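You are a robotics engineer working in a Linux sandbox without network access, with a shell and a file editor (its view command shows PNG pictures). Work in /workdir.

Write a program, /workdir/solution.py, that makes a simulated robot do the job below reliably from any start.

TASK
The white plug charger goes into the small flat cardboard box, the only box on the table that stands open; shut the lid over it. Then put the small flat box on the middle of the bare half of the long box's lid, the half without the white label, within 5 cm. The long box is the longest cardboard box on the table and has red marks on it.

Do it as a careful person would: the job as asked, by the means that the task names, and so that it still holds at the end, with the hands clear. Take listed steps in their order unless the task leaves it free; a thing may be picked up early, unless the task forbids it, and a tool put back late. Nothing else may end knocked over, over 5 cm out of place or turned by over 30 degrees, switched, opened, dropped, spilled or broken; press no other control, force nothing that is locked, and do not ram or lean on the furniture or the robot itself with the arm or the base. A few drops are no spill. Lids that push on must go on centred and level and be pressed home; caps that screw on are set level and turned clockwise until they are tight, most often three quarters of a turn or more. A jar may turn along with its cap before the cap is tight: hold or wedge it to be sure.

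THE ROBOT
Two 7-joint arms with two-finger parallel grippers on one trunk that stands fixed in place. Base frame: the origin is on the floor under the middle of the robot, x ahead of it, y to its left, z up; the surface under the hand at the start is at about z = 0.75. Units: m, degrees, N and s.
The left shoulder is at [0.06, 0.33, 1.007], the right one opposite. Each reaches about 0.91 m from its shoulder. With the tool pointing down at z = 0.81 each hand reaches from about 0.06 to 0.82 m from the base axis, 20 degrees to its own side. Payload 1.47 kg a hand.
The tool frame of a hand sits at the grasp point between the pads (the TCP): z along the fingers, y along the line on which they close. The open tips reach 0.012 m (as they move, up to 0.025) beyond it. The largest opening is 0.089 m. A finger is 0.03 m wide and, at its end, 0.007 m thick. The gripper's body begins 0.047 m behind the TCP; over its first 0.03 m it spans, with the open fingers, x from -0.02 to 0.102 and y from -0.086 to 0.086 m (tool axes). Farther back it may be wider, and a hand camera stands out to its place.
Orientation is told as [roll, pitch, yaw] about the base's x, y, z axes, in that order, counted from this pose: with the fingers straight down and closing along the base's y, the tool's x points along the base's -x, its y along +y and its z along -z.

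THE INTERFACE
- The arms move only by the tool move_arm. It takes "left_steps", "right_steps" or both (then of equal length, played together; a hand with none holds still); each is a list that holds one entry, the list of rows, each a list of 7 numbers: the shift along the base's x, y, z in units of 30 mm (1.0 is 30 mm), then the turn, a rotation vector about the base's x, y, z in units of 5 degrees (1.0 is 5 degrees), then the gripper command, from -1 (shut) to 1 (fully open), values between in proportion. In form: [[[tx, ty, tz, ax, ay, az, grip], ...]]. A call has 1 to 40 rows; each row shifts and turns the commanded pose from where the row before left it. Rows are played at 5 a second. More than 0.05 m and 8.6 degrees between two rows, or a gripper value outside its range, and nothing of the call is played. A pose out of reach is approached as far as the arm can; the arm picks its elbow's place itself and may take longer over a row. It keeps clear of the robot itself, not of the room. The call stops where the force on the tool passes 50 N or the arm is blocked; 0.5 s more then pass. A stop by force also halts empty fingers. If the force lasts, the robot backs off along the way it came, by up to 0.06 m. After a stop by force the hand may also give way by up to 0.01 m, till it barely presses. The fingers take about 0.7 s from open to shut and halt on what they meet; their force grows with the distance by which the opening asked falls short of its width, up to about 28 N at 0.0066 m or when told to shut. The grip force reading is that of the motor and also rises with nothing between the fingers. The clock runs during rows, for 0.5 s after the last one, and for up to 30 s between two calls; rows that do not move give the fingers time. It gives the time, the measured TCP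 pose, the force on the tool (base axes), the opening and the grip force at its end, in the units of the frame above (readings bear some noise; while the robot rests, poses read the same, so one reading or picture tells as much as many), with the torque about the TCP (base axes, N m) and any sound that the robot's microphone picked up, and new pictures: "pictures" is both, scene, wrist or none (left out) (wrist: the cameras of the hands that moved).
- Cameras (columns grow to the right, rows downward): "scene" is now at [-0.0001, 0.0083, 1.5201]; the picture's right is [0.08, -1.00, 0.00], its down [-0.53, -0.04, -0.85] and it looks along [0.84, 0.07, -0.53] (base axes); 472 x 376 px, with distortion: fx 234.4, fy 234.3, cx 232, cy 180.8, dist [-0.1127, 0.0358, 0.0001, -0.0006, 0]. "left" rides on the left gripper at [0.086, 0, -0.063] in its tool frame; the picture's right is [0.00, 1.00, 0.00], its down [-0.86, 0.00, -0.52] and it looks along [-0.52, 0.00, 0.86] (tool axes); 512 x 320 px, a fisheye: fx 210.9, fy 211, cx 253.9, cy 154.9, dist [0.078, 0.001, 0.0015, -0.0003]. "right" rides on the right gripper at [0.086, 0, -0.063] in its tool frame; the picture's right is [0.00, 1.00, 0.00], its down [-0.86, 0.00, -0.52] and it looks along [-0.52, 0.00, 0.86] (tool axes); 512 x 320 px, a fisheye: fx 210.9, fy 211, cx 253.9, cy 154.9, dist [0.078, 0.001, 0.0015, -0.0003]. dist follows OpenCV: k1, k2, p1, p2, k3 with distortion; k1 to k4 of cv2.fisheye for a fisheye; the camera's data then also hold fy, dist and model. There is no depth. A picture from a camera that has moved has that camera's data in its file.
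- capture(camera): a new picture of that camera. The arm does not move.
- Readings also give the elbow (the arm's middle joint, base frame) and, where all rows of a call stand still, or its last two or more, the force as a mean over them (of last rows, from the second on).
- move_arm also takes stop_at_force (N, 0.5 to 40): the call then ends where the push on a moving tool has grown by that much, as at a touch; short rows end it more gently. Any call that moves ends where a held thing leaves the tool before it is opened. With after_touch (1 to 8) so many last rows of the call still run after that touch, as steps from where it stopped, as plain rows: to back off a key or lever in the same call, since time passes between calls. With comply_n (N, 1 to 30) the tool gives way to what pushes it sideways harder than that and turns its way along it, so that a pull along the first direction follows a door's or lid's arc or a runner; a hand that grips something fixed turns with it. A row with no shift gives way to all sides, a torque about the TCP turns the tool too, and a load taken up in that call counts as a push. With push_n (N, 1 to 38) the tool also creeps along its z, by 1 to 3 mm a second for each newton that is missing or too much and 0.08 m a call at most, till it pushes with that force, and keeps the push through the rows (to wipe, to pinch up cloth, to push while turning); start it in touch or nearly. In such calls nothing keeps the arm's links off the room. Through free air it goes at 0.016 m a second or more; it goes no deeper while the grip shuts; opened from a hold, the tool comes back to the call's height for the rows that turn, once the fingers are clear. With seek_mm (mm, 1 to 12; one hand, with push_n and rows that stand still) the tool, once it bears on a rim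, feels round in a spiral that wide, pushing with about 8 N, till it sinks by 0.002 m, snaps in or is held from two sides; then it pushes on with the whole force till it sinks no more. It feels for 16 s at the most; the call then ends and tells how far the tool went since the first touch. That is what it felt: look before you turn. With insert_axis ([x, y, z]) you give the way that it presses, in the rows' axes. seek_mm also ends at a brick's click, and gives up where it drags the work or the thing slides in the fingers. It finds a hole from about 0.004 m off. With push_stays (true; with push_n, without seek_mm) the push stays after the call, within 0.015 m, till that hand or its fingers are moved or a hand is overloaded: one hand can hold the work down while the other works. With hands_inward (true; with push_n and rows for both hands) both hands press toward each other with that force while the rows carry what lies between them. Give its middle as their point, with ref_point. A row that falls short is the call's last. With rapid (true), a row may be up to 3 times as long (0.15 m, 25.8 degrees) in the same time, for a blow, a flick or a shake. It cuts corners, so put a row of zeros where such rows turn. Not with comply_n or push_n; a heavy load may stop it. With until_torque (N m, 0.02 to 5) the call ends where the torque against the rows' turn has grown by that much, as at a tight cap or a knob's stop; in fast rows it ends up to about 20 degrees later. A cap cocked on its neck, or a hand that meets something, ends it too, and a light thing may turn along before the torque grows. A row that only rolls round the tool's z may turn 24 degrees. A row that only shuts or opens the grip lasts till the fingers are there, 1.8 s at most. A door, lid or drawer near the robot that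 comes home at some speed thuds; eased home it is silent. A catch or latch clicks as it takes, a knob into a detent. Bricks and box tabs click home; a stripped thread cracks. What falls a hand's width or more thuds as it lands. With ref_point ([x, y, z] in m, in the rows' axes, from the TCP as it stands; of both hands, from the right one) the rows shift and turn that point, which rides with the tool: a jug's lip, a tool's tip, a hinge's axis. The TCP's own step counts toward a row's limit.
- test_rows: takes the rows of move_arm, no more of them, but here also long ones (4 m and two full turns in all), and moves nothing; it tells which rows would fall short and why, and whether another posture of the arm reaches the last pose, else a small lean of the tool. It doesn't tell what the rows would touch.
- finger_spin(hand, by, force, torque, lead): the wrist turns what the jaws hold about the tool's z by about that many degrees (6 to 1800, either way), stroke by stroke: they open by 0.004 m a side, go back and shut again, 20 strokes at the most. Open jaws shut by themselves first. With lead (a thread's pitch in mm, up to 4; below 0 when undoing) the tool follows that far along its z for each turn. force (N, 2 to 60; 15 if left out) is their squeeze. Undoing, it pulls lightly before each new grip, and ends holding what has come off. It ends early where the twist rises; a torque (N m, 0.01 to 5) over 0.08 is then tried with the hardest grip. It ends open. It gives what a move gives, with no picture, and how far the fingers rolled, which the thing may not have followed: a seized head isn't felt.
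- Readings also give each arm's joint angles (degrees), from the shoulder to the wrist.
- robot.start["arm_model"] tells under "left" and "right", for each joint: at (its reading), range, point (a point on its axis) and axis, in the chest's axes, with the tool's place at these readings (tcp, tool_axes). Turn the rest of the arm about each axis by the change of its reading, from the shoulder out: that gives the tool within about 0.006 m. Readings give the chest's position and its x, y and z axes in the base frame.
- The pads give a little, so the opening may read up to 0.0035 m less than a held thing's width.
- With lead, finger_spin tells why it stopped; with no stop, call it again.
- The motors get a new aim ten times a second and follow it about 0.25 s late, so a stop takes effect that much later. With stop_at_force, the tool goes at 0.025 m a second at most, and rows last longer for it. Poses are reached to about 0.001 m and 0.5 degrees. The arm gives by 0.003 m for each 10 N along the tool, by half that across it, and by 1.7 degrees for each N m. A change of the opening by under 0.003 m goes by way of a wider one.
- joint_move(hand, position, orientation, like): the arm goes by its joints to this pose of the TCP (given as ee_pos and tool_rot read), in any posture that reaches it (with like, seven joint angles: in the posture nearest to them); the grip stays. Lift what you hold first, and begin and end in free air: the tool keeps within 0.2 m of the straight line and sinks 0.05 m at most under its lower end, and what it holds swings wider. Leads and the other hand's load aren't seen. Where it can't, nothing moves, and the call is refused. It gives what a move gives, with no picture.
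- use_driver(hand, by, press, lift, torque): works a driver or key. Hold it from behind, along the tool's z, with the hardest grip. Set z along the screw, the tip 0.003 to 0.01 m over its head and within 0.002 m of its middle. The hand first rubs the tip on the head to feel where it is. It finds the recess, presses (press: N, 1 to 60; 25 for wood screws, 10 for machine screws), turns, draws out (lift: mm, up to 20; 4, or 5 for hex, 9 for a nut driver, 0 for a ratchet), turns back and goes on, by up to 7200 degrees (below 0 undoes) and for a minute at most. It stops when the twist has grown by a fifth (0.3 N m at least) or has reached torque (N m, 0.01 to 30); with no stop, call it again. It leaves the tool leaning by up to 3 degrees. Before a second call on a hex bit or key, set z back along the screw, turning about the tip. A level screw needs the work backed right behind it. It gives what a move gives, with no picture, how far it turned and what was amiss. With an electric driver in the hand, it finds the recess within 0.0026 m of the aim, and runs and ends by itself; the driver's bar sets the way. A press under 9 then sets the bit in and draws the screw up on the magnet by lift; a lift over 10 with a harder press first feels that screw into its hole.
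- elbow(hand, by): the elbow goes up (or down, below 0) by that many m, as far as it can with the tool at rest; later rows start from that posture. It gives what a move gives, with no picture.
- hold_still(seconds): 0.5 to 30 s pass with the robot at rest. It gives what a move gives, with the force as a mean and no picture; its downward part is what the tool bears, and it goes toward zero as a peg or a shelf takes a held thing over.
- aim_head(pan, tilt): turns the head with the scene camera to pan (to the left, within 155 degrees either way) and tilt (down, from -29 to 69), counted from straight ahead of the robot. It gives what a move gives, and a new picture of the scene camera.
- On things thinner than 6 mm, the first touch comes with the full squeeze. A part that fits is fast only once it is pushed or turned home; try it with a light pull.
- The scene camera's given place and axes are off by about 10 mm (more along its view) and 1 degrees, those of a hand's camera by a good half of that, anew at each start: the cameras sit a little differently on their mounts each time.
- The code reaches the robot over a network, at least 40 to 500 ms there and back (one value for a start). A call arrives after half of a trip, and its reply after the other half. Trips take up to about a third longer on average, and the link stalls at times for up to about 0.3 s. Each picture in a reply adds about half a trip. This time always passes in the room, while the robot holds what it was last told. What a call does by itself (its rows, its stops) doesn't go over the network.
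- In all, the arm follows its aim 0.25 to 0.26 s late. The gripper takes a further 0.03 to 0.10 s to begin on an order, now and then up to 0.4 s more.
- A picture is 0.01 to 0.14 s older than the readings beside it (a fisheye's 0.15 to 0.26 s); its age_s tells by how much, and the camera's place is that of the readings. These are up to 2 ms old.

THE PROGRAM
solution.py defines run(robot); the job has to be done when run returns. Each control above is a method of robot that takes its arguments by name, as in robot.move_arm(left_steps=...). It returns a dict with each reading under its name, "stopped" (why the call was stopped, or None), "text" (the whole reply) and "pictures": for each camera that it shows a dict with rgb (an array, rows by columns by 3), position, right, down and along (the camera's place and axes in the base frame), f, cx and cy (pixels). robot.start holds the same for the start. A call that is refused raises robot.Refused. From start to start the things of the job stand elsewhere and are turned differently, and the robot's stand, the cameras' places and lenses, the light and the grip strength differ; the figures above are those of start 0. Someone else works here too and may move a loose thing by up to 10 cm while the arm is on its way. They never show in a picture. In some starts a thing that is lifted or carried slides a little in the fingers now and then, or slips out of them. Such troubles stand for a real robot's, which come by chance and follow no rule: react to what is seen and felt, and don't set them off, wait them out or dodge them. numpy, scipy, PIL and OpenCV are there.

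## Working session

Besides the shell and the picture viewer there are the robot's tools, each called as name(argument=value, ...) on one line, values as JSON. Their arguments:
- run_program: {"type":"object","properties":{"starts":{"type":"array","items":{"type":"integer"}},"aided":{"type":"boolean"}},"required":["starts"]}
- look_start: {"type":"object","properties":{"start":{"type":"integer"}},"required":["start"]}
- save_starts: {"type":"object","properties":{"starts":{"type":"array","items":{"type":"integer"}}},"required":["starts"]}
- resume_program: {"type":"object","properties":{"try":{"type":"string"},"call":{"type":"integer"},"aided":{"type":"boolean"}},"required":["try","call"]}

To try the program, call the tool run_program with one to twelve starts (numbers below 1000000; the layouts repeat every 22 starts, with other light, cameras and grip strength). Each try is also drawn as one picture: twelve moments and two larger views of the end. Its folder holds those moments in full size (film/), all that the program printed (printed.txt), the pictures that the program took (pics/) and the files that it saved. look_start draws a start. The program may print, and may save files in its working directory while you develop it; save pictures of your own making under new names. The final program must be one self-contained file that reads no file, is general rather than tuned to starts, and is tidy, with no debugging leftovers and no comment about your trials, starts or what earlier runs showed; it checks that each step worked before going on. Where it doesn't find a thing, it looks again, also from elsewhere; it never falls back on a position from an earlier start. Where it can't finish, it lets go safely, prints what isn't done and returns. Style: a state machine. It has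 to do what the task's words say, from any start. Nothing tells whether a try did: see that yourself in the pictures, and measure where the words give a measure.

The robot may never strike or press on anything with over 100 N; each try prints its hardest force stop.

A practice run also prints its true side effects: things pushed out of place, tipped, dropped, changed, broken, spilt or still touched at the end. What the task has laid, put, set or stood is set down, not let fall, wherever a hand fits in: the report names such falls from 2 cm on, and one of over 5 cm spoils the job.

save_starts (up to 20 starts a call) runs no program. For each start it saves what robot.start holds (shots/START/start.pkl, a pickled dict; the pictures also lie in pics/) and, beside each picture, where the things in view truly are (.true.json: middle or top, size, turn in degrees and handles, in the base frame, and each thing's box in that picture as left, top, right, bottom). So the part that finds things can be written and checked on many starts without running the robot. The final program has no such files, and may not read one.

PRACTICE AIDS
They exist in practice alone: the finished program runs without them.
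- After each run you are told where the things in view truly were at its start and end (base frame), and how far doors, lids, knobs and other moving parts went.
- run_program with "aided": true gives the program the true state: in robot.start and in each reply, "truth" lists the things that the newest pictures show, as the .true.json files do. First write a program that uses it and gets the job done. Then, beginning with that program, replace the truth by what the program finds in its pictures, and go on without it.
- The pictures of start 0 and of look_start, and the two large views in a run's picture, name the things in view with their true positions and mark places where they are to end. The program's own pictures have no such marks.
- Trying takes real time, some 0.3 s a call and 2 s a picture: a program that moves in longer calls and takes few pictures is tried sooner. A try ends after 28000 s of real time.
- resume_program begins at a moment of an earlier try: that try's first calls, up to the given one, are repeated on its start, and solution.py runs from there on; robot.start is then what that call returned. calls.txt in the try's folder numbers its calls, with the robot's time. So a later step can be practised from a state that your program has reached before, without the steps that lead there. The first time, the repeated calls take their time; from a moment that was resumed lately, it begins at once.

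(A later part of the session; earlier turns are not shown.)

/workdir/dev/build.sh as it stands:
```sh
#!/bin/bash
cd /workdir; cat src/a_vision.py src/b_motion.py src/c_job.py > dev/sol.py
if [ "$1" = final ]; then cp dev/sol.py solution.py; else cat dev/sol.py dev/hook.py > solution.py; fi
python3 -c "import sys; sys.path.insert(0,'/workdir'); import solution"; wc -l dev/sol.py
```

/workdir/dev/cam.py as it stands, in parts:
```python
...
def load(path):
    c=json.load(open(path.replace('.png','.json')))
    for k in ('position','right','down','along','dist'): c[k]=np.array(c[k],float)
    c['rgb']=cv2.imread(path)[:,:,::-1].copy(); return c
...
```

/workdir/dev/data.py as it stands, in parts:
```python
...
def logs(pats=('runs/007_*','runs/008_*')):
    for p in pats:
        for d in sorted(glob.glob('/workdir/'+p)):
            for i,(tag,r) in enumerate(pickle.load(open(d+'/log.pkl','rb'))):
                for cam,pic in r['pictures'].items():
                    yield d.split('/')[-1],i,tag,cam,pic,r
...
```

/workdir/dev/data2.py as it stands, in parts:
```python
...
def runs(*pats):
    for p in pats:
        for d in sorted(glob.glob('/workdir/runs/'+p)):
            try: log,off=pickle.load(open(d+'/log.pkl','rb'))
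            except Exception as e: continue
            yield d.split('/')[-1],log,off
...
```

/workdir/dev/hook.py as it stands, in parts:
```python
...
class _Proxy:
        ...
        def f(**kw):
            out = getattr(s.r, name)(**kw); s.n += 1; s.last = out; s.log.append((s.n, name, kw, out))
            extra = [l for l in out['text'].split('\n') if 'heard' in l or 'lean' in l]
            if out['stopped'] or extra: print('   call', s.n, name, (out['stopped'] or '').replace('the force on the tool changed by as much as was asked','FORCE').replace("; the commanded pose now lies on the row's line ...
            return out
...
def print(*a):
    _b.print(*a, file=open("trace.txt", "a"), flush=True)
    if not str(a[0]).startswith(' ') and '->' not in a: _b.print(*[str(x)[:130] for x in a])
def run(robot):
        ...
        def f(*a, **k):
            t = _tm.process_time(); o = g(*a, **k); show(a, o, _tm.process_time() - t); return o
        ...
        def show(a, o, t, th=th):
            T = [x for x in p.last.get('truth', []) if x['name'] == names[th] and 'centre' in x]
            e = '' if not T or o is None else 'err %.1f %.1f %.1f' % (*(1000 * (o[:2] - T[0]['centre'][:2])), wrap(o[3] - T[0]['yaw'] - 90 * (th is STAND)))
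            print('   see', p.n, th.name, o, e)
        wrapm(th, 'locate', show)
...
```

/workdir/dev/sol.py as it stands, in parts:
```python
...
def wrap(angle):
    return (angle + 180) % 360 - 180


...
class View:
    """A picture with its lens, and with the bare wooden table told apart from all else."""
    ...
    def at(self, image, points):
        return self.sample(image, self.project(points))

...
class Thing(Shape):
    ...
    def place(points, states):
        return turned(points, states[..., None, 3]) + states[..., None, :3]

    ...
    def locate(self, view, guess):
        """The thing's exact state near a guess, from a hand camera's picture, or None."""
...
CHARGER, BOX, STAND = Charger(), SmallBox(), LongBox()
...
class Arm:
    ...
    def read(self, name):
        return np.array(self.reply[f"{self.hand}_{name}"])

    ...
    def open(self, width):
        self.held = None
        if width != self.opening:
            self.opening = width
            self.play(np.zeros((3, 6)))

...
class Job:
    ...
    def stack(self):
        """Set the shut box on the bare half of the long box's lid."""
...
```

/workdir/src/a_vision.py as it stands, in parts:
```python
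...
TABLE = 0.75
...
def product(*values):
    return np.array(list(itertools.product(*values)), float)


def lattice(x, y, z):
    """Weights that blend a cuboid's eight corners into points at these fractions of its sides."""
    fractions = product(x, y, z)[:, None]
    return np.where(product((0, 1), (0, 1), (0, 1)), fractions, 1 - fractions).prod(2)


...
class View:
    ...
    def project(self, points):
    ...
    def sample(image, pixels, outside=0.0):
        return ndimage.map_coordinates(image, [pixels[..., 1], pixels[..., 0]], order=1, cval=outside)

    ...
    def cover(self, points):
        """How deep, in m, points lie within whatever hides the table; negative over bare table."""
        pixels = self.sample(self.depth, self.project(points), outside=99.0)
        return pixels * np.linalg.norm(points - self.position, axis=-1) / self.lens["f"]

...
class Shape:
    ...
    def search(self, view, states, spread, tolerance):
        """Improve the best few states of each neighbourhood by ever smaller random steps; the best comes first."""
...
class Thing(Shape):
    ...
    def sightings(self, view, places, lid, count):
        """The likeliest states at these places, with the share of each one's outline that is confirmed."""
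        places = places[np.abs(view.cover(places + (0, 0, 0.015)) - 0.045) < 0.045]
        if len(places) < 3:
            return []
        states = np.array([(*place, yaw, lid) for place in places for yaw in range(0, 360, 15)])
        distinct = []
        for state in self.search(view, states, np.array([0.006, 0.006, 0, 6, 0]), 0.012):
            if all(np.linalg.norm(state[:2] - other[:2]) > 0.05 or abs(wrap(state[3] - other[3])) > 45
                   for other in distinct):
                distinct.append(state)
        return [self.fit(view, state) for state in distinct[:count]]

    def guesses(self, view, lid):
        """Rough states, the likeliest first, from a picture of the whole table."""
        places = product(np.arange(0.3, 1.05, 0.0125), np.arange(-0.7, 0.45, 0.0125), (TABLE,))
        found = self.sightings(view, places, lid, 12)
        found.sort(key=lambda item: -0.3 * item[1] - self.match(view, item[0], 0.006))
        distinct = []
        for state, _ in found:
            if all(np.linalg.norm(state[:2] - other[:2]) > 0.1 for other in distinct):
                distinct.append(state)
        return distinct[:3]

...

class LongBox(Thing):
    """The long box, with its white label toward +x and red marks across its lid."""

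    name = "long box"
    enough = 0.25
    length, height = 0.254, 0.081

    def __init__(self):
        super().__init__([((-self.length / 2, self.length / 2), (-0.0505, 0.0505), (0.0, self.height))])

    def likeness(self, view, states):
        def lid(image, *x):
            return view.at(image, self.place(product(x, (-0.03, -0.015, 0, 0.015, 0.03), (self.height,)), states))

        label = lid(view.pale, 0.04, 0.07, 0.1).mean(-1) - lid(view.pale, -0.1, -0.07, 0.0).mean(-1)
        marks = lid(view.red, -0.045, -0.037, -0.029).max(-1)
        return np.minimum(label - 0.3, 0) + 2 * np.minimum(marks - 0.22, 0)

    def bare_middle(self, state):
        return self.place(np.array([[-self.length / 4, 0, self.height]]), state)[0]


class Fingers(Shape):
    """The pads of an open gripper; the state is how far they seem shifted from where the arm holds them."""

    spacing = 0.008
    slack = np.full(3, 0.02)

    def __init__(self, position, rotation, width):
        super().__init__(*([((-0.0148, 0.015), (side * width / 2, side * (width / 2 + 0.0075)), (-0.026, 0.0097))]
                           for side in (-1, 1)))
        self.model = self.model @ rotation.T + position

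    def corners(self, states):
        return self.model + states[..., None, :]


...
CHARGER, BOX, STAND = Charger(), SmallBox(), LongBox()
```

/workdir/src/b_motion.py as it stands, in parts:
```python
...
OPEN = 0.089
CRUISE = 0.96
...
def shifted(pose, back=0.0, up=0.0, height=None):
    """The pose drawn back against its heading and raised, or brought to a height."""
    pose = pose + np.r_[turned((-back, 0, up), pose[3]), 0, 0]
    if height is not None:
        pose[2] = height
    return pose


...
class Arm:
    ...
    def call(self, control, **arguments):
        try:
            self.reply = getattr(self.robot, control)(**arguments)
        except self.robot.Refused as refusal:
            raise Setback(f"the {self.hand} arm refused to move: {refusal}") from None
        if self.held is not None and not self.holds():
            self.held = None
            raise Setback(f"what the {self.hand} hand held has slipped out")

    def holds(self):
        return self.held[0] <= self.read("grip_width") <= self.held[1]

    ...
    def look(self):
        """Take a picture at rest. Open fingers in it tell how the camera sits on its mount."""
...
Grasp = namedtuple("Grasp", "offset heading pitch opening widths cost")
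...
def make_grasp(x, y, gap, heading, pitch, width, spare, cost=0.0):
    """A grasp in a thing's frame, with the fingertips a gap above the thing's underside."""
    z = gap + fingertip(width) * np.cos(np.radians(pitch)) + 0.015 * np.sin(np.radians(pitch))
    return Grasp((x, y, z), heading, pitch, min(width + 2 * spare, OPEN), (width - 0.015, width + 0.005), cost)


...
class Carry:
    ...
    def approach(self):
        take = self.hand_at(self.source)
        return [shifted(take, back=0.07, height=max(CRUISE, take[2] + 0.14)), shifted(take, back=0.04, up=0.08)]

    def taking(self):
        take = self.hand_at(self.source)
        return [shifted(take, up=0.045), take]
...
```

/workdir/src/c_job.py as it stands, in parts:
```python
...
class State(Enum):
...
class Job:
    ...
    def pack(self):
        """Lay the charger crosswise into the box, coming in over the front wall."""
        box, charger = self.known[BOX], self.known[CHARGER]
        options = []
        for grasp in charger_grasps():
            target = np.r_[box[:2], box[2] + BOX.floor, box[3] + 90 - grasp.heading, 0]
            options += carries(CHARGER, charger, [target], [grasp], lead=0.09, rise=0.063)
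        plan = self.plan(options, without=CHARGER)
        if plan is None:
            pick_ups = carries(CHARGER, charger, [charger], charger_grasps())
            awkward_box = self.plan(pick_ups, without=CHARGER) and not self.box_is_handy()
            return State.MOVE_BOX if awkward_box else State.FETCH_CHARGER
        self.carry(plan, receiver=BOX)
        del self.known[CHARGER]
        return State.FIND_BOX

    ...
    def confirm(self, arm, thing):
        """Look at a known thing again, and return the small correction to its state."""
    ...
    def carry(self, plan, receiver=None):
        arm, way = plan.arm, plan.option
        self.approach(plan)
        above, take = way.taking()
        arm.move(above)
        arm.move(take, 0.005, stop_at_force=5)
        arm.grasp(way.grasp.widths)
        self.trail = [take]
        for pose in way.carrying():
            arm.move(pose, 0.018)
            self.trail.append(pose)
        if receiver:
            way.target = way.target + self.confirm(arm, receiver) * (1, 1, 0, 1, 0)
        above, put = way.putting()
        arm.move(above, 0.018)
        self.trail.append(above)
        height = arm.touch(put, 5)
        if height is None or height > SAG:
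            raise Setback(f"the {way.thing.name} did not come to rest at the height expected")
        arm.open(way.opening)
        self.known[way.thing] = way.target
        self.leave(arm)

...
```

View /tmp/m.png

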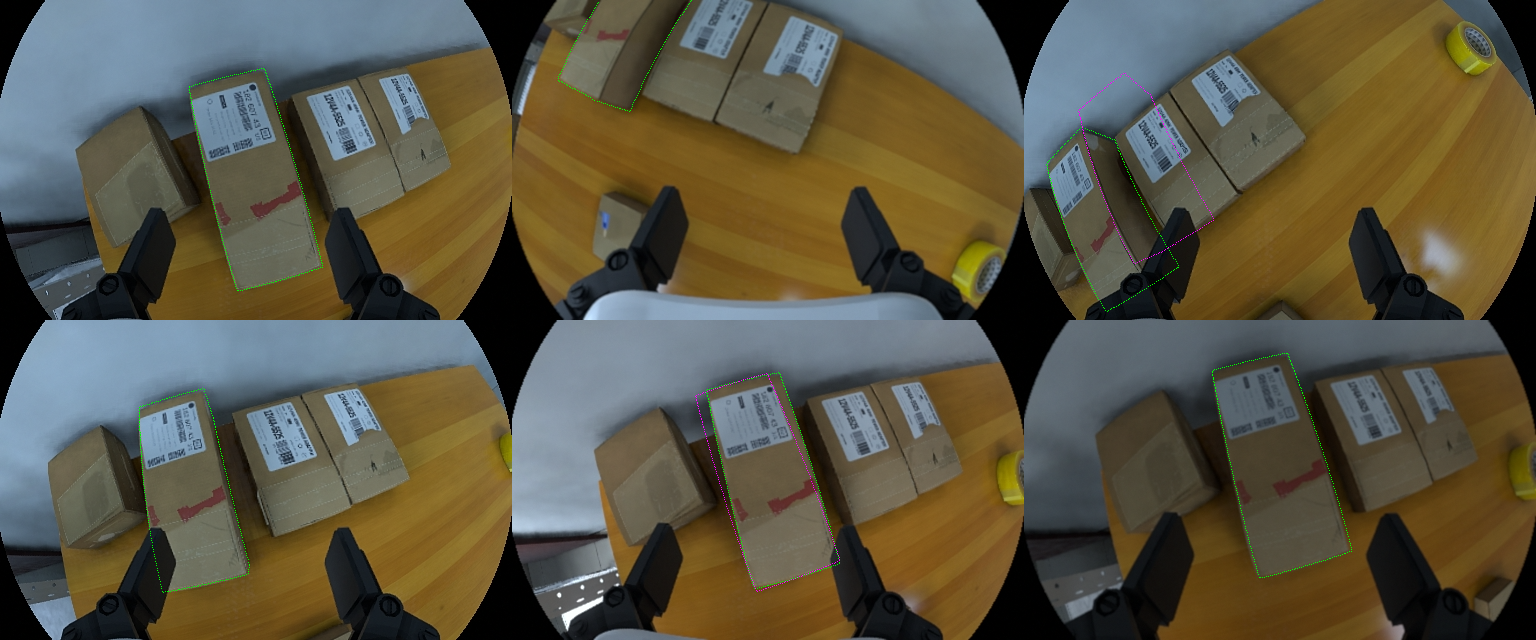

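```bash
cd /workdir && cat > /tmp/t3.py <<'E'
import sys; sys.path.insert(0,'/workdir/dev')
from sol import *; from data2 import *
rows=[]
for pat,n0 in (('010_start0',81),('010_start0',108),('010_start3',100),('010_start0',3)):
  for name,log,off in runs(pat):
    T=next(tr(r,'long box') for _,_,_,r in log if tr(r,'long box')); T=np.array([*T['centre'][:2],.75,T['yaw']+90,0])
    r=log[n0-1][3]; h=next(iter(r['pictures'])); v=View(r['pictures'][h],off.get(h,np.zeros(3)))
    if h=='scene': T=np.array([0.97,0.145,0.75,-7.1,0])
    xs=np.arange(-0.15,0.15,0.0006); ys=np.arange(0.07,-0.07,-0.0006)
    P=np.stack(np.broadcast_arrays(xs[None],ys[:,None],0.081),-1); W=STAND.place(P.reshape(-1,3),T).reshape(P.shape)
    rgb=np.dstack([v.at(r['pictures'][h]['rgb'][...,c].astype(float),W) for c in range(3)])
    g=lambda a:np.dstack([np.clip(a,0,255)]*3)
    im=np.hstack([np.clip(rgb*1.5,0,255),g(v.at(v.pale,W)*120+20),g(v.at(v.red,W)*300+60)]).astype(np.uint8).copy()
    for k in range(3):
        for x in np.arange(-0.14,0.141,0.02): cv2.line(im,(int((x+0.15)/0.0006)+k*len(xs),0),(int((x+0.15)/0.0006)+k*len(xs),16 if abs(x)<1e-6 else 8),(0,255,0))
        for y in np.arange(-0.06,0.061,0.02): cv2.line(im,(k*len(xs),int((0.07-y)/0.0006)),(k*len(xs)+8,int((0.07-y)/0.0006)),(0,255,0))
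    rows.append(im)
cv2.imwrite('/tmp/m.png',np.vstack(rows)[...,::-1])
E
python3 /tmp/t3.py
```

```text
(no output)
```

View /tmp/m.png

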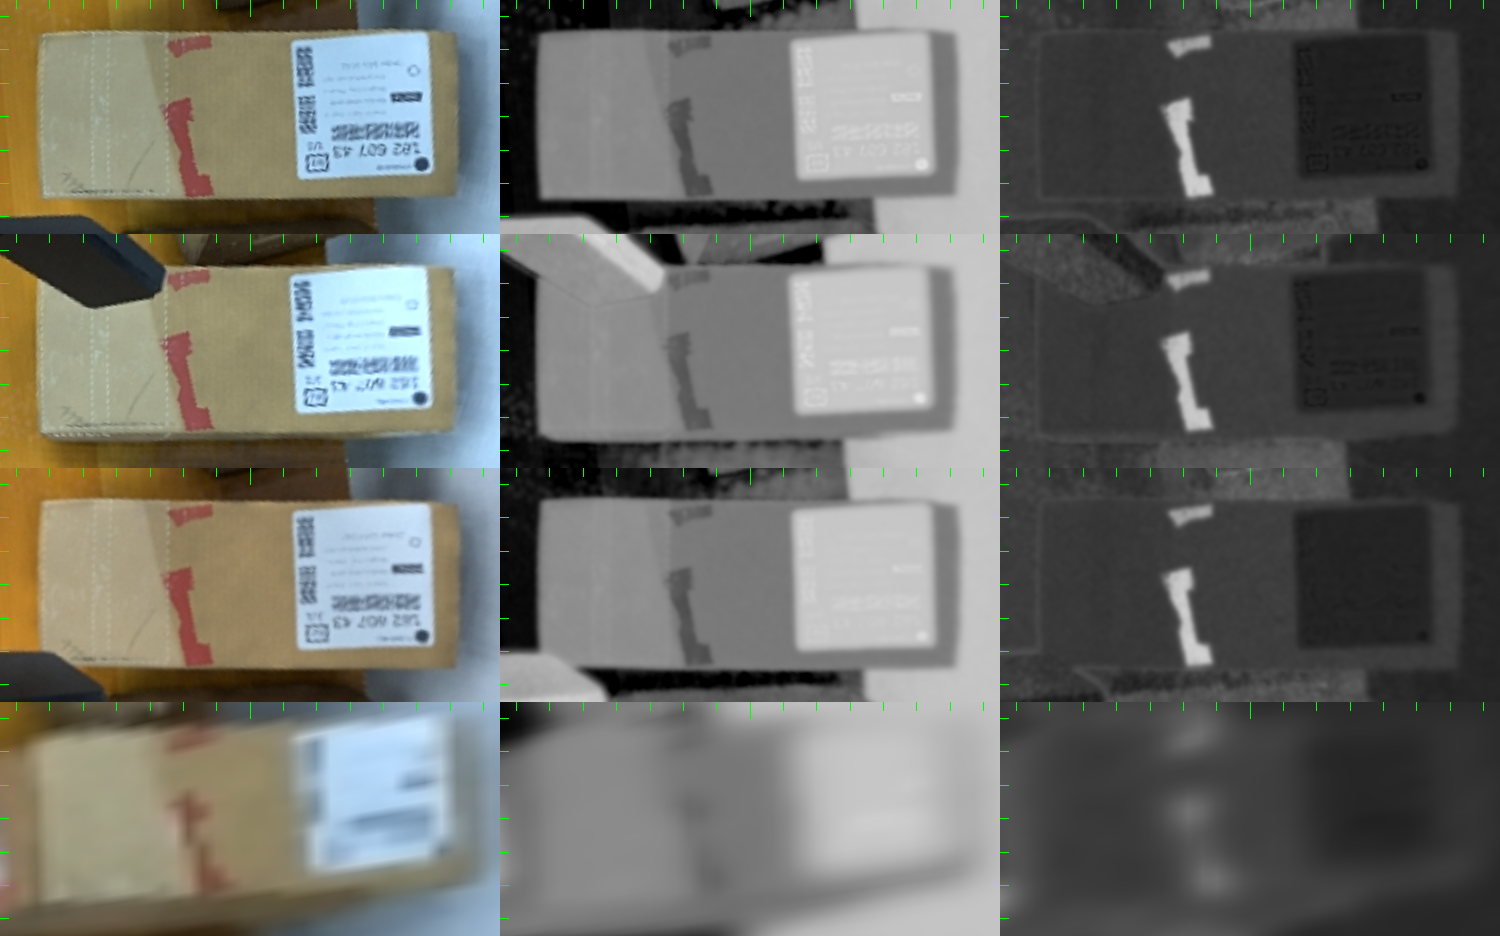

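```bash
cd /workdir && python3 - <<'E'
import re
p='src/a_vision.py'; s=open(p).read()
old=s[s.index('class LongBox(Thing):'):s.index('class Fingers(Shape):')]
new='''class LongBox(Thing):
    """The long box, known by its lid: a white label toward +x, and red marks across the bare half."""

    name = "long box"
    length, height = 0.254, 0.081

    def __init__(self):
        super().__init__([((-self.length / 2, self.length / 2), (-0.0505, 0.0505), (0.0, self.height))])
        self.lid = product(np.arange(-0.12, 0.121, 0.008), np.arange(-0.044, 0.045, 0.011), (self.height,))
        x, y, _ = self.lid.T
        self.label = (np.abs(x - 0.068) < 0.042) & (y > -0.036)
        self.bare_half = x < 0.02
        self.marks = ((np.abs(x + 0.042 + 0.2 * y) < 0.008) & (y < 0.01) | (np.abs(x + 0.036) < 0.012) & (y > 0.038))

    def match(self, view, states, tolerance=None):
        pixels = view.project(self.place(self.lid, states))
        label = correlation(view.sample(view.pale, pixels), self.label)
        marks = correlation(view.sample(view.red, pixels[..., self.bare_half, :]), self.marks[self.bare_half])
        return (label + marks) / 2

    def fit(self, view, state):
        state = self.search(view, np.tile(state, (20, 1)), np.array([0.004, 0.004, 0, 2, 0]), 0.0)[0]
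        return state, self.match(view, state)

    def bare_middle(self, state):
        return self.place(np.array([[-self.length / 4, 0, self.height]]), state)[0]


'''
s=s.replace(old,new)
s=s.replace('''def lattice(x, y, z):''','''def correlation(samples, pattern):
    samples, pattern = samples - samples.mean(-1, keepdims=True), pattern - pattern.mean()
    return samples @ pattern / (np.linalg.norm(samples, axis=-1) * np.linalg.norm(pattern) + 1e-9)


def lattice(x, y, z):''')
s=s.replace('''        places = places[np.abs(view.cover(places + (0, 0, 0.015)) - 0.045) < 0.045]
''','''        cover = view.cover(places + (0, 0, 0.015))
        places = places[(cover > 0) & (cover < self.model.max() + 0.04)]
''')
s=s.replace("found.sort(key=lambda item: -0.3 * item[1] - self.match(view, item[0], 0.006))","found.sort(key=lambda item: -item[1] - self.match(view, item[0], 0.012))")
open(p,'w').write(s)
E
dev/build.sh
cat > dev/thead.py <<'E'
import sys,time; sys.path.insert(0,'/workdir/dev')
from sol import *; from data2 import *; import data
np.set_printoptions(precision=3,suppress=True,linewidth=200)
NM={CHARGER:'plug charger',BOX:'small flat box',STAND:'long box'}
def items(pats):
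    if 'old' in pats:
        ALL=list(data.logs())
        for d,i,tag,cam,pic,r in ALL:
            if tag=='scene': yield d,i,pic,{th:next(tr(x[5],NM[th]) for x in ALL if x[0]==d and tr(x[5],NM[th])) for th in NM}
    for name,log,off in runs(*[p for p in pats if p!='old']):
        n,nm,kw,r=next(x for x in log if x[1]=='aim_head')
        yield name,n,r['pictures']['scene'],{th:next((tr(x[3],NM[th]) for x in log[n-1:] if tr(x[3],NM[th])),None) for th in NM}
places = product(np.arange(0.3, 1.05, 0.0125), np.arange(-0.7, 0.45, 0.0125), (TABLE,))
for name,n,pic,T in items(sys.argv[1:]):
    v=View(pic); line=name[:3]+'/'+name[9:].ljust(3)
    for th in NM:
        if T[th] is None: continue
        t=time.time(); f=th.sightings(v,places,95 if th is BOX else 0,12); t=time.time()-t
        sc=[(sh+th.match(v,s,0.012),sh,np.linalg.norm(s[:2]-T[th]['centre'][:2])) for s,sh in f]
        good=max([x for x in sc if x[2]<0.08],default=(0,0,9)); bad=max([x for x in sc if x[2]>0.1],default=(0,0,9))
        line+=' | %s %.2f(%.2f) e%2.0f vs %.2f(%.2f) %.0fs'%(th.name[:3],good[0],good[1],good[2]*1000,bad[0],bad[1],t)+(' !!' if good[0]<bad[0]+0.1 else '')
    print(line,flush=True)
E
export OMP_NUM_THREADS=1; python3 dev/thead.py old > /tmp/o1 2>&1 & python3 dev/thead.py '009*' '010*' > /tmp/o2 2>&1; wait; cat /tmp/o1 /tmp/o2
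```

```text
1127 dev/sol.py
007/3   | cha 1.26(0.70) e 1 vs 0.80(0.59) 1s | sma 1.45(0.97) e 7 vs 0.88(0.60) 1s | lon 1.65(0.83) e17 vs 1.23(0.61) 2s
007/7   | cha 1.34(0.73) e16 vs 0.77(0.63) 1s | sma 1.61(0.94) e21 vs 0.77(0.41) 1s | lon 1.65(0.82) e28 vs 1.09(0.55) 3s
008/0   | cha 1.37(0.94) e63 vs 0.84(0.63) 1s | sma 1.39(0.95) e31 vs 1.01(0.72) 1s | lon 1.59(0.80) e31 vs 1.16(0.58) 2s
008/1   | cha 1.47(0.77) e18 vs 0.85(0.61) 1s | sma 1.58(0.95) e15 vs 0.80(0.36) 1s | lon 1.60(0.80) e26 vs 1.22(0.61) 2s
008/10  | cha 1.26(0.83) e15 vs 0.90(0.70) 1s | sma 1.53(1.00) e 8 vs 0.98(0.45) 1s | lon 1.57(0.79) e11 vs 1.21(0.61) 2s
008/2   | cha 1.12(0.55) e10 vs 0.81(0.62) 1s | sma 1.61(0.94) e 2 vs 0.98(0.43) 1s | lon 1.65(0.82) e 4 vs 1.04(0.52) 2s
008/29  | cha 1.36(0.83) e16 vs 0.81(0.60) 1s | sma 1.60(0.95) e12 vs 0.83(0.39) 1s | lon 1.60(0.80) e14 vs 1.04(0.52) 3s
008/4   | cha 1.27(0.74) e25 vs 0.93(0.70) 1s | sma 1.45(0.94) e24 vs 0.79(0.53) 1s | lon 1.60(0.80) e40 vs 1.23(0.62) 2s
008/5   | cha 1.43(0.90) e 9 vs 0.88(0.67) 1s | sma 1.57(0.97) e 9 vs 0.84(0.40) 1s | lon 1.63(0.81) e 7 vs 1.24(0.62) 2s
008/6   | cha 1.21(0.70) e10 vs 0.90(0.71) 1s | sma 1.65(0.94) e15 vs 1.02(0.52) 1s | lon 1.54(0.77) e20 vs 1.12(0.56) 3s
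008/8   | cha 1.48(0.93) e10 vs 0.77(0.58) 1s | sma 1.56(1.00) e 6 vs 1.04(0.54) 1s | lon 1.67(0.83) e10 vs 1.16(0.58) 3s
008/9   | cha 1.22(0.73) e30 vs 0.71(0.59) 1s | sma 1.62(0.95) e12 vs 1.04(0.77) 1s | lon 1.53(0.76) e10 vs 1.11(0.55) 2s
009/2   | cha 1.15(0.58) e 9 vs 0.80(0.62) 1s | sma 1.61(0.94) e 2 vs 1.01(0.44) 1s | lon 1.65(0.82) e 4 vs 1.04(0.52) 3s
010/0   | cha 1.37(0.94) e63 vs 0.85(0.68) 1s | sma 1.39(0.95) e32 vs 0.70(0.50) 1s | lon 1.58(0.79) e33 vs 1.13(0.56) 2s
010/3   | cha 1.30(0.75) e17 vs 0.79(0.62) 1s | sma 1.48(0.97) e 7 vs 0.87(0.44) 1s | lon 1.63(0.81) e19 vs 1.19(0.59) 2s
010/5   | cha 1.38(0.83) e11 vs 0.85(0.64) 1s | sma 1.58(0.97) e 9 vs 0.97(0.43) 1s | lon 1.66(0.83) e 7 vs 1.23(0.62) 2s
010/6   | cha 1.25(0.74) e10 vs 0.90(0.71) 1s | sma 1.63(0.92) e15 vs 0.92(0.42) 1s | lon 1.55(0.77) e21 vs 1.09(0.55) 3s
```

```bash
cd /workdir && cat > dev/thand.py <<'E'
import sys,time; sys.path.insert(0,'/workdir/dev')
from sol import *; from data2 import *; import data, pickle
np.set_printoptions(precision=1,suppress=True,linewidth=200)
rng=np.random.default_rng(1)
def items(pats):
    if 'old' in pats:
        ALL=list(data.logs()); cal=pickle.load(open('/workdir/dev/cal.pkl','rb'))
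        for d,i,tag,cam,pic,r in ALL:
            if cam!='scene':
                offs=[cal[x[0],x[1]] for x in ALL if x[0]==d and x[3]==cam and (x[0],x[1]) in cal]
                yield d,i,pic,offs[0] if offs else np.zeros(3),next(tr(x[5],'long box') for x in ALL if x[0]==d and tr(x[5],'long box'))
    for name,log,off in runs(*[p for p in pats if p!='old']):
        T=next(tr(x[3],'long box') for x in log if tr(x[3],'long box'))
        for n,nm,kw,r in log:
            for h,pic in r['pictures'].items():
                if h!='scene': yield name,n,pic,off[h],T
for name,n,pic,off,T in items(sys.argv[1:]):
    if pic['position'][0]<0.7: continue
    v=View(pic,off); T=np.array([*T['centre'][:2],.75,T['yaw']+90,0]); dist=np.linalg.norm(pic['position'][:2]-T[:2])
    g=T+np.r_[rng.normal(size=2)*0.03,0,rng.normal()*8,0] if dist<0.25 else np.r_[pic['position'][:2]+[0.05,0],.75,0,0]
    t=time.time(); s=STAND.locate(v,g)
    print(name[:3]+'/'+name[9:],n,'d %.2f'%dist,None if s is None else (np.r_[(s-T)[:2]*1000,wrap(s[3]-T[3])],round(STAND.match(v,s),2)),'true %.2f'%STAND.match(v,T),'%.0fs'%(time.time()-t),flush=True)
E
export OMP_NUM_THREADS=1; python3 dev/thand.py old > /tmp/o1 2>&1 & python3 dev/thand.py '009*' '010*' > /tmp/o2 2>&1; wait; cat /tmp/o1 /tmp/o2 | grep -v "d 0.[3-9]. None" | sed 's/array//; s/np.float64//; s/  */ /g' | awk 'NR%1==0' | cut -c1-90
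```

```text
007/3 12 d 0.11 (([ 1.1, -1.2, -0.2]), (0.88)) true 0.87 2s
007/7 12 d 0.11 (([0.7, 0.6, 1. ]), (0.89)) true 0.88 1s
008/0 11 d 0.34 (([-169. , -253. , 178.5]), (0.61)) true -0.03 1s
008/0 12 d 0.11 (([0.3, 0.5, 0.7]), (0.89)) true 0.88 1s
008/1 12 d 0.11 (([1.2, 0.2, 0.7]), (0.88)) true 0.87 0s
008/10 3 d 0.47 (([ -83.3, -286.8, 4.6]), (0.63)) true 0.46 1s
008/10 12 d 0.11 (([1.5, 0.6, 0.2]), (0.89)) true 0.87 1s
008/2 12 d 0.11 (([ 2.8, -2.9, -0.1]), (0.88)) true 0.83 0s
008/29 12 d 0.11 (([ 2. , -1.9, -0.2]), (0.89)) true 0.85 1s
008/4 12 d 0.11 (([-1.7, 0.7, 0.6]), (0.88)) true 0.87 2s
008/5 12 d 0.11 (([ 0.6, 0.5, -0.3]), (0.89)) true 0.89 1s
008/6 12 d 0.11 (([ 1.1, -0.5, 0.9]), (0.89)) true 0.88 0s
008/8 12 d 0.11 (([0.8, 1.5, 1. ]), (0.89)) true 0.88 2s
008/9 12 d 0.11 (([2.8, 1.1, 1. ]), (0.89)) true 0.85 2s
009/2 46 d 0.02 (([ 2.1, -1.5, 0.4]), (0.89)) true 0.86 2s
009/2 74 d 0.01 (([15.1, -3.8, 0.9]), (0.89)) true 0.33 1s
009/2 103 d 0.01 (([15.2, -4.5, 0.3]), (0.89)) true 0.33 1s
009/2 121 d 0.07 None true 0.28 2s
010/0 10 d 0.28 None true 0.87 1s
010/0 12 d 0.10 (([-1.3, 1.8, 1.5]), (0.76)) true 0.75 2s
010/0 14 d 0.13 (([ 0.5, -2.1, 1.1]), (0.88)) true 0.87 0s
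010/0 22 d 0.33 (([-307.2, -271.6, 7.4]), (0.6)) true 0.00 1s
010/0 25 d 0.30 (([ -83.7, -177.6, -7.3]), (0.6)) true 0.00 1s
010/0 81 d 0.03 (([1.1, 0.5, 0.6]), (0.89)) true 0.88 2s
010/0 88 d 0.27 None true 0.79 1s
010/0 108 d 0.11 (([0.2, 0.7, 0.8]), (0.88)) true 0.87 2s
010/0 126 d 0.08 None true 0.49 1s
010/3 100 d 0.05 (([ 1.1, -0.5, 0.9]), (0.88)) true 0.87 0s
010/3 118 d 0.08 None true 0.54 2s
010/5 68 d 0.07 (([ 1.3, 0.7, -0.1]), (0.89)) true 0.88 2s
010/5 86 d 0.08 None true 0.43 2s
010/6 67 d 0.03 (([ 1.6, -0.9, 0.6]), (0.89)) true 0.87 2s
010/6 85 d 0.06 None true 0.42 2s
```

```bash
cd /workdir && python3 - <<'E'
p='src/a_vision.py'; s=open(p).read()
s=s.replace('''    name = "long box"
    length, height''','''    name = "long box"
    enough = 0.72
    length, height''')
open(p,'w').write(s)
p='src/b_motion.py'; s=open(p).read()
s=s.replace('''        if self.held is not None and not self.holds():
''','''        if self.held and (not self.holds() or "left the tool" in (self.reply["stopped"] or "")):
''')
s=s.replace('''    return Grasp((x, y, z), heading, pitch, min(width + 2 * spare, OPEN), (width - 0.015, width + 0.005), cost)''',
'''    widths = (max(width - 0.015, 0.001), width + 0.005)
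    return Grasp((x, y, z), heading, pitch, min(width + 2 * spare, OPEN), widths, cost)''')
s=s.replace('''        return [shifted(take, back=0.07, height=max(CRUISE, take[2] + 0.14)), shifted(take, back=0.04, up=0.08)]

    def taking(self):
''','''        return [shifted(take, back=0.07, height=max(CRUISE, take[2] + 0.14)), shifted(take, back=0.04, up=0.08),
                shifted(take, up=0.045)]

    def taking(self):
''')
open(p,'w').write(s)
p='src/c_job.py'; s=open(p).read()
s=s.replace('''        if plan is None:
            return State.MOVE_BOX
        self.carry(plan)
        return State.CHECK''','''        if plan is None:
            return State.MOVE_BOX
        self.carry(plan, receiver=STAND)
        return State.CHECK''')
s=s.replace('''        if receiver:
            way.target = way.target + self.confirm(arm, receiver) * (1, 1, 0, 1, 0)
''','''        if receiver is STAND:
            STAND.locate(self.look(arm), self.known[STAND])
        elif receiver:
            way.target = way.target + self.confirm(arm, receiver) * (1, 1, 0, 1, 0)
''')
s=s.replace('''        self.trail.append(above)
''','''        self.trail.append(above)
        if receiver is STAND:
            self.look(arm)
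''')
open(p,'w').write(s)
p='dev/hook.py'; s=open(p).read()
s=s.replace("print('   see', p.n, th.name, o, e)","print('   see', p.n, th.name, o if o is None else o[[0,1,3,4]].round(3), e, 'sh %.2f' % th.fit(a[0], a[1] if o is None else o)[1])")
open(p,'w').write(s)
E
dev/build.sh
```

```text
1134 dev/sol.py
```

run_program(starts=[1,4,7,8,9,10], aided=true)

```text
start 1: the program ran to its end; ended at 203 s after 79 calls; force stops 0; side effects: none; picture: runs/011_start1/film.png
truly, at the start (base frame, m): plug charger middle [0.725, -0.1, 0.762], turned 180.0 degrees; small flat box top [0.544, 0.089, 0.753], turned 4.0 degrees; small flat box lid middle [0.541, 0.131, 0.828], turned to 95.0 degrees (shut 0.0, open 170.0); small flat box middle [0.544, 0.089, 0.767], turned 4.0 degrees; bare front half of the long box lid top [0.881, 0.163, 0.831], turned -95.0 degrees; free end of the full spare tape roll middle [0.424, 0.539, 0.984], turned to 0.0 degrees (shut -10.0, open 178.0); full spare tape roll middle [0.41, 0.6, 0.984], turned -90.0 degrees
truly, at the end (base frame, m): small flat box top [0.885, 0.162, 0.834], turned -5.0 degrees; small flat box lid middle [0.885, 0.159, 0.865], turned to 0.1 degrees (shut 0.0, open 170.0); small flat box middle [0.885, 0.162, 0.848], turned -5.0 degrees; bare front half of the long box lid top [0.881, 0.163, 0.831], turned -95.0 degrees; free end of the full spare tape roll middle [0.424, 0.539, 0.984], turned to 0.0 degrees (shut -10.0, open 178.0); full spare tape roll middle [0.41, 0.6, 0.984], turned -90.0 degrees; twelve volt two amp adapter box lid middle [0.2, 0.614, 1.008], turned to -0.0 degrees (shut 0.0, open 170.0); twelve volt two amp adapter box middle [0.2, 0.61, 0.984], turned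 -87.0 degrees
truly, parts that move: small flat box lid turns from 0 (shut) to 170 (open) degrees: 95 at the start, -0 to 95 on the way, 0.1 at the end; free end of the full spare tape roll turns from -10 (shut) to 178 (open) degrees: 0 at the start, 0 to 0 on the way, 0 at the end; gashed adapter box lid turns from 0 (shut) to 170 (open) degrees: -0 at the start, -0 to -0 on the way, -0 at the end; free end of the packing tape roll turns from -10 (shut) to 178 (open) degrees: 0 at the start, 0 to 0 on the way, 0 at the end; flat adapter box lid turns from 0 (shut) to 170 (open) degrees: -0 at the start, -0 to -0 on the way, -0 at the end; long box lid turns from 0 (shut) to 170 (open) degrees: -0 at the start, -0 to -0 on the way, -0 at the end; small carton left end flap turns from 0 (shut) to 170 (open) degrees: 0 at the start, 0 to 0 on the way, 0 at the end; small carton back long flap turns from 0 (shut) to 170 (open) degrees: 0 at the start, 0 to 0 on the way, 0 at the end
MOVE_BOX: no hand can reach the small box
The job is done.

start 4: the program ran to its end; ended at 329 s after 136 calls; force stops 0; side effects: none; picture: runs/011_start4/film.png
truly, at the start (base frame, m): plug charger middle [0.51, -0.353, 0.762], turned -155.0 degrees; small flat box lid middle [0.469, -0.074, 0.828], turned to 95.0 degrees (shut 0.0, open 170.0); small flat box middle [0.511, -0.07, 0.767], turned 96.0 degrees; bare front half of the long box lid top [0.881, 0.163, 0.831], turned -95.0 degrees; free end of the packing tape roll middle [0.574, -0.441, 0.774], turned to 0.0 degrees (shut -10.0, open 178.0); packing tape roll middle [0.593, -0.5, 0.774], turned -90.0 degrees
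truly, at the end (base frame, m): plug charger middle [0.51, -0.353, 0.762], turned -155.0 degrees; small flat box top [0.511, -0.07, 0.753], turned 96.0 degrees; small flat box lid middle [0.469, -0.074, 0.828], turned to 95.0 degrees (shut 0.0, open 170.0); small flat box middle [0.511, -0.07, 0.767], turned 96.0 degrees; bare front half of the long box lid top [0.881, 0.163, 0.831], turned -95.0 degrees; packing tape roll middle [0.593, -0.5, 0.774], turned -90.0 degrees; gashed adapter box lid middle [0.936, -0.101, 0.798], turned to -0.0 degrees (shut 0.0, open 170.0); flat adapter box lid middle [0.937, 0.016, 0.798], turned to -0.0 degrees (shut 0.0, open 170.0); gashed adapter box middle [0.935, -0.105, 0.774], turned -92.0 degrees; flat adapter box middle [0.937, 0.012, 0.774], turned -92.0 degrees
truly, parts that move: small flat box lid turns from 0 (shut) to 170 (open) degrees: 95 at the start, 95 to 95 on the way, 95 at the end; free end of the packing tape roll turns from -10 (shut) to 178 (open) degrees: 0 at the start, 0 to 0 on the way, 0 at the end; free end of the full spare tape roll turns from -10 (shut) to 178 (open) degrees: 0 at the start, 0 to 0 on the way, 0 at the end; twelve volt two amp adapter box lid turns from 0 (shut) to 170 (open) degrees: -0 at the start, -0 to -0 on the way, -0 at the end; flat adapter box lid turns from 0 (shut) to 170 (open) degrees: -0 at the start, -0 to -0 on the way, -0 at the end; gashed adapter box lid turns from 0 (shut) to 170 (open) degrees: -0 at the start, -0 to -0 on the way, -0 at the end; long box lid turns from 0 (shut) to 170 (open) degrees: -0 at the start, -0 to -0 on the way, -0 at the end
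MOVE_BOX: the small box is no longer in sight
MOVE_BOX: the small box is no longer in sight
MOVE_BOX: the small box is no longer in sight
MOVE_BOX: the small box is no longer in sight
MOVE_BOX: the small box is no longer in sight
MOVE_BOX: the small box is no longer in sight
MOVE_BOX: the small box is no longer in sight
MOVE_BOX: the small box is no longer in sight
Not done: the charger is not in the small box; the lid is not shut; the small box is not on the long box.

start 7: the program ran to its end; ended at 235 s after 99 calls; force stops 0; side effects: none; picture: runs/011_start7/film.png
truly, at the start (base frame, m): plug charger middle [0.602, -0.331, 0.762], turned 14.0 degrees; small flat box top [0.648, 0.096, 0.753], turned 179.0 degrees; small flat box lid middle [0.647, 0.053, 0.828], turned to 95.0 degrees (shut 0.0, open 170.0); small flat box middle [0.648, 0.096, 0.767], turned 179.0 degrees; bare front half of the long box lid top [0.831, 0.213, 0.831], turned -95.0 degrees; long box lid middle [0.896, 0.204, 0.829], turned to -0.0 degrees (shut 0.0, open 170.0); long box middle [0.896, 0.207, 0.789], turned -95.0 degrees; small carton back long flap middle [0.961, 0.304, 0.809], turned to 0.0 degrees (shut 0.0, open 170.0); small carton middle [0.949, 0.364, 0.789], turned 11.0 degrees
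truly, at the end (base frame, m): small flat box top [0.836, 0.211, 0.834], turned -4.0 degrees; small flat box lid middle [0.836, 0.207, 0.865], turned to 0.1 degrees (shut 0.0, open 170.0); small flat box middle [0.836, 0.211, 0.848], turned -4.0 degrees; bare front half of the long box lid top [0.831, 0.213, 0.831], turned -95.0 degrees; free end of the full spare tape roll middle [0.374, 0.589, 0.984], turned to 0.0 degrees (shut -10.0, open 178.0); full spare tape roll middle [0.36, 0.65, 0.984], turned -90.0 degrees
truly, parts that move: small flat box lid turns from 0 (shut) to 170 (open) degrees: 95 at the start, -0 to 95 on the way, 0.1 at the end; long box lid turns from 0 (shut) to 170 (open) degrees: -0 at the start, -0 to -0 on the way, -0 at the end; small carton back long flap turns from 0 (shut) to 170 (open) degrees: 0 at the start, 0 to 0 on the way, 0 at the end; free end of the full spare tape roll turns from -10 (shut) to 178 (open) degrees: 0 at the start, 0 to 0 on the way, 0 at the end; flat adapter box lid turns from 0 (shut) to 170 (open) degrees: -0 at the start, -0 to -0 on the way, -0 at the end; gashed adapter box lid turns from 0 (shut) to 170 (open) degrees: -0 at the start, -0 to -0 on the way, -0 at the end; small carton left end flap turns from 0 (shut) to 170 (open) degrees: 0 at the start, 0 to 0 on the way, 0 at the end; small carton front long flap turns from 0 (shut) to 170 (open) degrees: -0 at the start, -0 to -0 on the way, -0 at the end
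SURVEY: the left arm was stopped: stopped (left hand): the arm was blocked; the commanded pose is now the measured one
The job is done.

start 8: the program ran to its end; ended at 179 s after 72 calls; force stops 0; side effects: none; picture: runs/011_start8/film.png
truly, at the start (base frame, m): plug charger middle [0.702, -0.464, 0.762], turned -29.0 degrees; small flat box top [0.537, -0.16, 0.753], turned -95.0 degrees; small flat box lid middle [0.579, -0.164, 0.828], turned to 95.0 degrees (shut 0.0, open 170.0); small flat box middle [0.537, -0.16, 0.767], turned -95.0 degrees; bare front half of the long box lid top [0.831, 0.163, 0.831], turned -95.0 degrees
truly, at the end (base frame, m): small flat box top [0.836, 0.164, 0.834], turned -5.0 degrees; small flat box lid middle [0.836, 0.161, 0.865], turned to 0.0 degrees (shut 0.0, open 170.0); small flat box middle [0.836, 0.164, 0.848], turned -5.0 degrees; bare front half of the long box lid top [0.831, 0.163, 0.831], turned -95.0 degrees; free end of the full spare tape roll middle [0.374, 0.539, 0.984], turned to 0.0 degrees (shut -10.0, open 178.0); full spare tape roll middle [0.36, 0.6, 0.984], turned -90.0 degrees
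truly, parts that move: small flat box lid turns from 0 (shut) to 170 (open) degrees: 95 at the start, -0 to 95 on the way, 0 at the end; free end of the full spare tape roll turns from -10 (shut) to 178 (open) degrees: 0 at the start, 0 to 0 on the way, 0 at the end; gashed adapter box lid turns from 0 (shut) to 170 (open) degrees: -0 at the start, -0 to -0 on the way, -0 at the end; free end of the packing tape roll turns from -10 (shut) to 178 (open) degrees: 0 at the start, 0 to 0 on the way, 0 at the end; flat adapter box lid turns from 0 (shut) to 170 (open) degrees: -0 at the start, -0 to -0 on the way, -0 at the end; long box lid turns from 0 (shut) to 170 (open) degrees: -0 at the start, -0 to -0 on the way, -0 at the end; twelve volt two amp adapter box lid turns from 0 (shut) to 170 (open) degrees: -0 at the start, -0 to -0 on the way, -0 at the end; small carton back long flap turns from 0 (shut) to 170 (open) degrees: 0 at the start, 0 to 0 on the way, 0 at the end
The job is done.

start 9: the program ran to its end; ended at 166 s after 72 calls; force stops 0; side effects: none; picture: runs/011_start9/film.png
truly, at the start (base frame, m): plug charger middle [0.547, -0.366, 0.762], turned 51.0 degrees; small flat box top [0.51, -0.07, 0.753], turned 0.0 degrees; small flat box lid middle [0.51, -0.028, 0.828], turned to 95.0 degrees (shut 0.0, open 170.0); small flat box middle [0.51, -0.07, 0.767], turned 0.0 degrees; bare front half of the long box lid top [0.881, 0.163, 0.831], turned -95.0 degrees; free end of the full spare tape roll middle [0.424, 0.539, 0.984], turned to 0.0 degrees (shut -10.0, open 178.0); free end of the packing tape roll middle [0.611, -0.441, 0.774], turned to 0.0 degrees (shut -10.0, open 178.0)
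truly, at the end (base frame, m): small flat box top [0.887, 0.162, 0.834], turned -5.0 degrees; small flat box lid middle [0.887, 0.159, 0.865], turned to -0.0 degrees (shut 0.0, open 170.0); small flat box middle [0.887, 0.162, 0.848], turned -5.0 degrees; bare front half of the long box lid top [0.881, 0.163, 0.831], turned -95.0 degrees; free end of the full spare tape roll middle [0.424, 0.539, 0.984], turned to 0.0 degrees (shut -10.0, open 178.0); full spare tape roll middle [0.41, 0.6, 0.984], turned -90.0 degrees; twelve volt two amp adapter box lid middle [0.2, 0.614, 1.008], turned to -0.0 degrees (shut 0.0, open 170.0); twelve volt two amp adapter box middle [0.2, 0.61, 0.984], turned -87.0 degrees; free end of the packing tape roll middle [0.611, -0.441, 0.774], turned to 0.0 degrees (shut -10.0, open 178.0); packing tape roll middle [0.63, -0.5, 0.774], turned -90.0 degrees
truly, parts that move: small flat box lid turns from 0 (shut) to 170 (open) degrees: 95 at the start, -0 to 95 on the way, -0 at the end; free end of the full spare tape roll turns from -10 (shut) to 178 (open) degrees: 0 at the start, 0 to 0 on the way, 0 at the end; free end of the packing tape roll turns from -10 (shut) to 178 (open) degrees: 0 at the start, 0 to 0 on the way, 0 at the end; twelve volt two amp adapter box lid turns from 0 (shut) to 170 (open) degrees: -0 at the start, -0 to -0 on the way, -0 at the end; gashed adapter box lid turns from 0 (shut) to 170 (open) degrees: -0 at the start, -0 to -0 on the way, -0 at the end; flat adapter box lid turns from 0 (shut) to 170 (open) degrees: -0 at the start, -0 to -0 on the way, -0 at the end; long box lid turns from 0 (shut) to 170 (open) degrees: -0 at the start, -0 to -0 on the way, -0 at the end; small carton back long flap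 turns from 0 (shut) to 170 (open) degrees: 0 at the start, 0 to 0 on the way, 0 at the end
The job is done.

start 10: the program ran to its end; ended at 356 s after 148 calls; force stops 0; side effects: none; picture: runs/011_start10/film.png
truly, at the start (base frame, m): plug charger middle [0.804, -0.285, 0.762], turned 57.0 degrees; small flat box top [0.523, -0.204, 0.753], turned -90.0 degrees; small flat box lid middle [0.566, -0.204, 0.828], turned to 95.0 degrees (shut 0.0, open 170.0); small flat box middle [0.523, -0.204, 0.767], turned -90.0 degrees; bare front half of the long box lid top [0.881, 0.163, 0.831], turned -95.0 degrees
truly, at the end (base frame, m): plug charger middle [0.878, -0.312, 0.768], turned -7.0 degrees; small flat box top [0.523, -0.204, 0.753], turned -90.0 degrees; small flat box lid middle [0.566, -0.204, 0.828], turned to 95.0 degrees (shut 0.0, open 170.0); small flat box middle [0.523, -0.204, 0.767], turned -90.0 degrees; bare front half of the long box lid top [0.881, 0.163, 0.831], turned -95.0 degrees; free end of the full spare tape roll middle [0.424, 0.539, 0.984], turned to 0.0 degrees (shut -10.0, open 178.0); full spare tape roll middle [0.41, 0.6, 0.984], turned -90.0 degrees; twelve volt two amp adapter box lid middle [0.2, 0.614, 1.008], turned to -0.0 degrees (shut 0.0, open 170.0); twelve volt two amp adapter box middle [0.2, 0.61, 0.984], turned -87.0 degrees
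truly, parts that move: small flat box lid turns from 0 (shut) to 170 (open) degrees: 95 at the start, 95 to 95 on the way, 95 at the end; free end of the full spare tape roll turns from -10 (shut) to 178 (open) degrees: 0 at the start, 0 to 0 on the way, 0 at the end; twelve volt two amp adapter box lid turns from 0 (shut) to 170 (open) degrees: -0 at the start, -0 to -0 on the way, -0 at the end; free end of the packing tape roll turns from -10 (shut) to 178 (open) degrees: 0 at the start, 0 to 0 on the way, 0 at the end; gashed adapter box lid turns from 0 (shut) to 170 (open) degrees: -0 at the start, -0 to -0 on the way, -0 at the end; flat adapter box lid turns from 0 (shut) to 170 (open) degrees: -0 at the start, -0 to -0 on the way, -0 at the end; long box lid turns from 0 (shut) to 170 (open) degrees: -0 at the start, -0 to -0 on the way, -0 at the end; small carton back long flap turns from 0 (shut) to 170 (open) degrees: 0 at the start, 0 to 0 on the way, 0 at the end
PACK: what the right hand held has slipped out
FIND_CHARGER: the charger was not found
FIND_CHARGER: the right arm refused to move: it found no way there; nothing moved
FIND_CHARGER: the right arm refused to move: it found no way there; nothing moved
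FIND_CHARGER: the right arm refused to move: it found no way there; nothing moved
FIND_CHARGER: the right arm refused to move: it found no way there; nothing moved
FIND_CHARGER: the right arm refused to move: it found no way there; nothing moved
FIND_CHARGER: the right arm refused to move: it found no way there; nothing moved
Not done: the charger is not in the small box; the lid is not shut; the small box is not on the long box.
```

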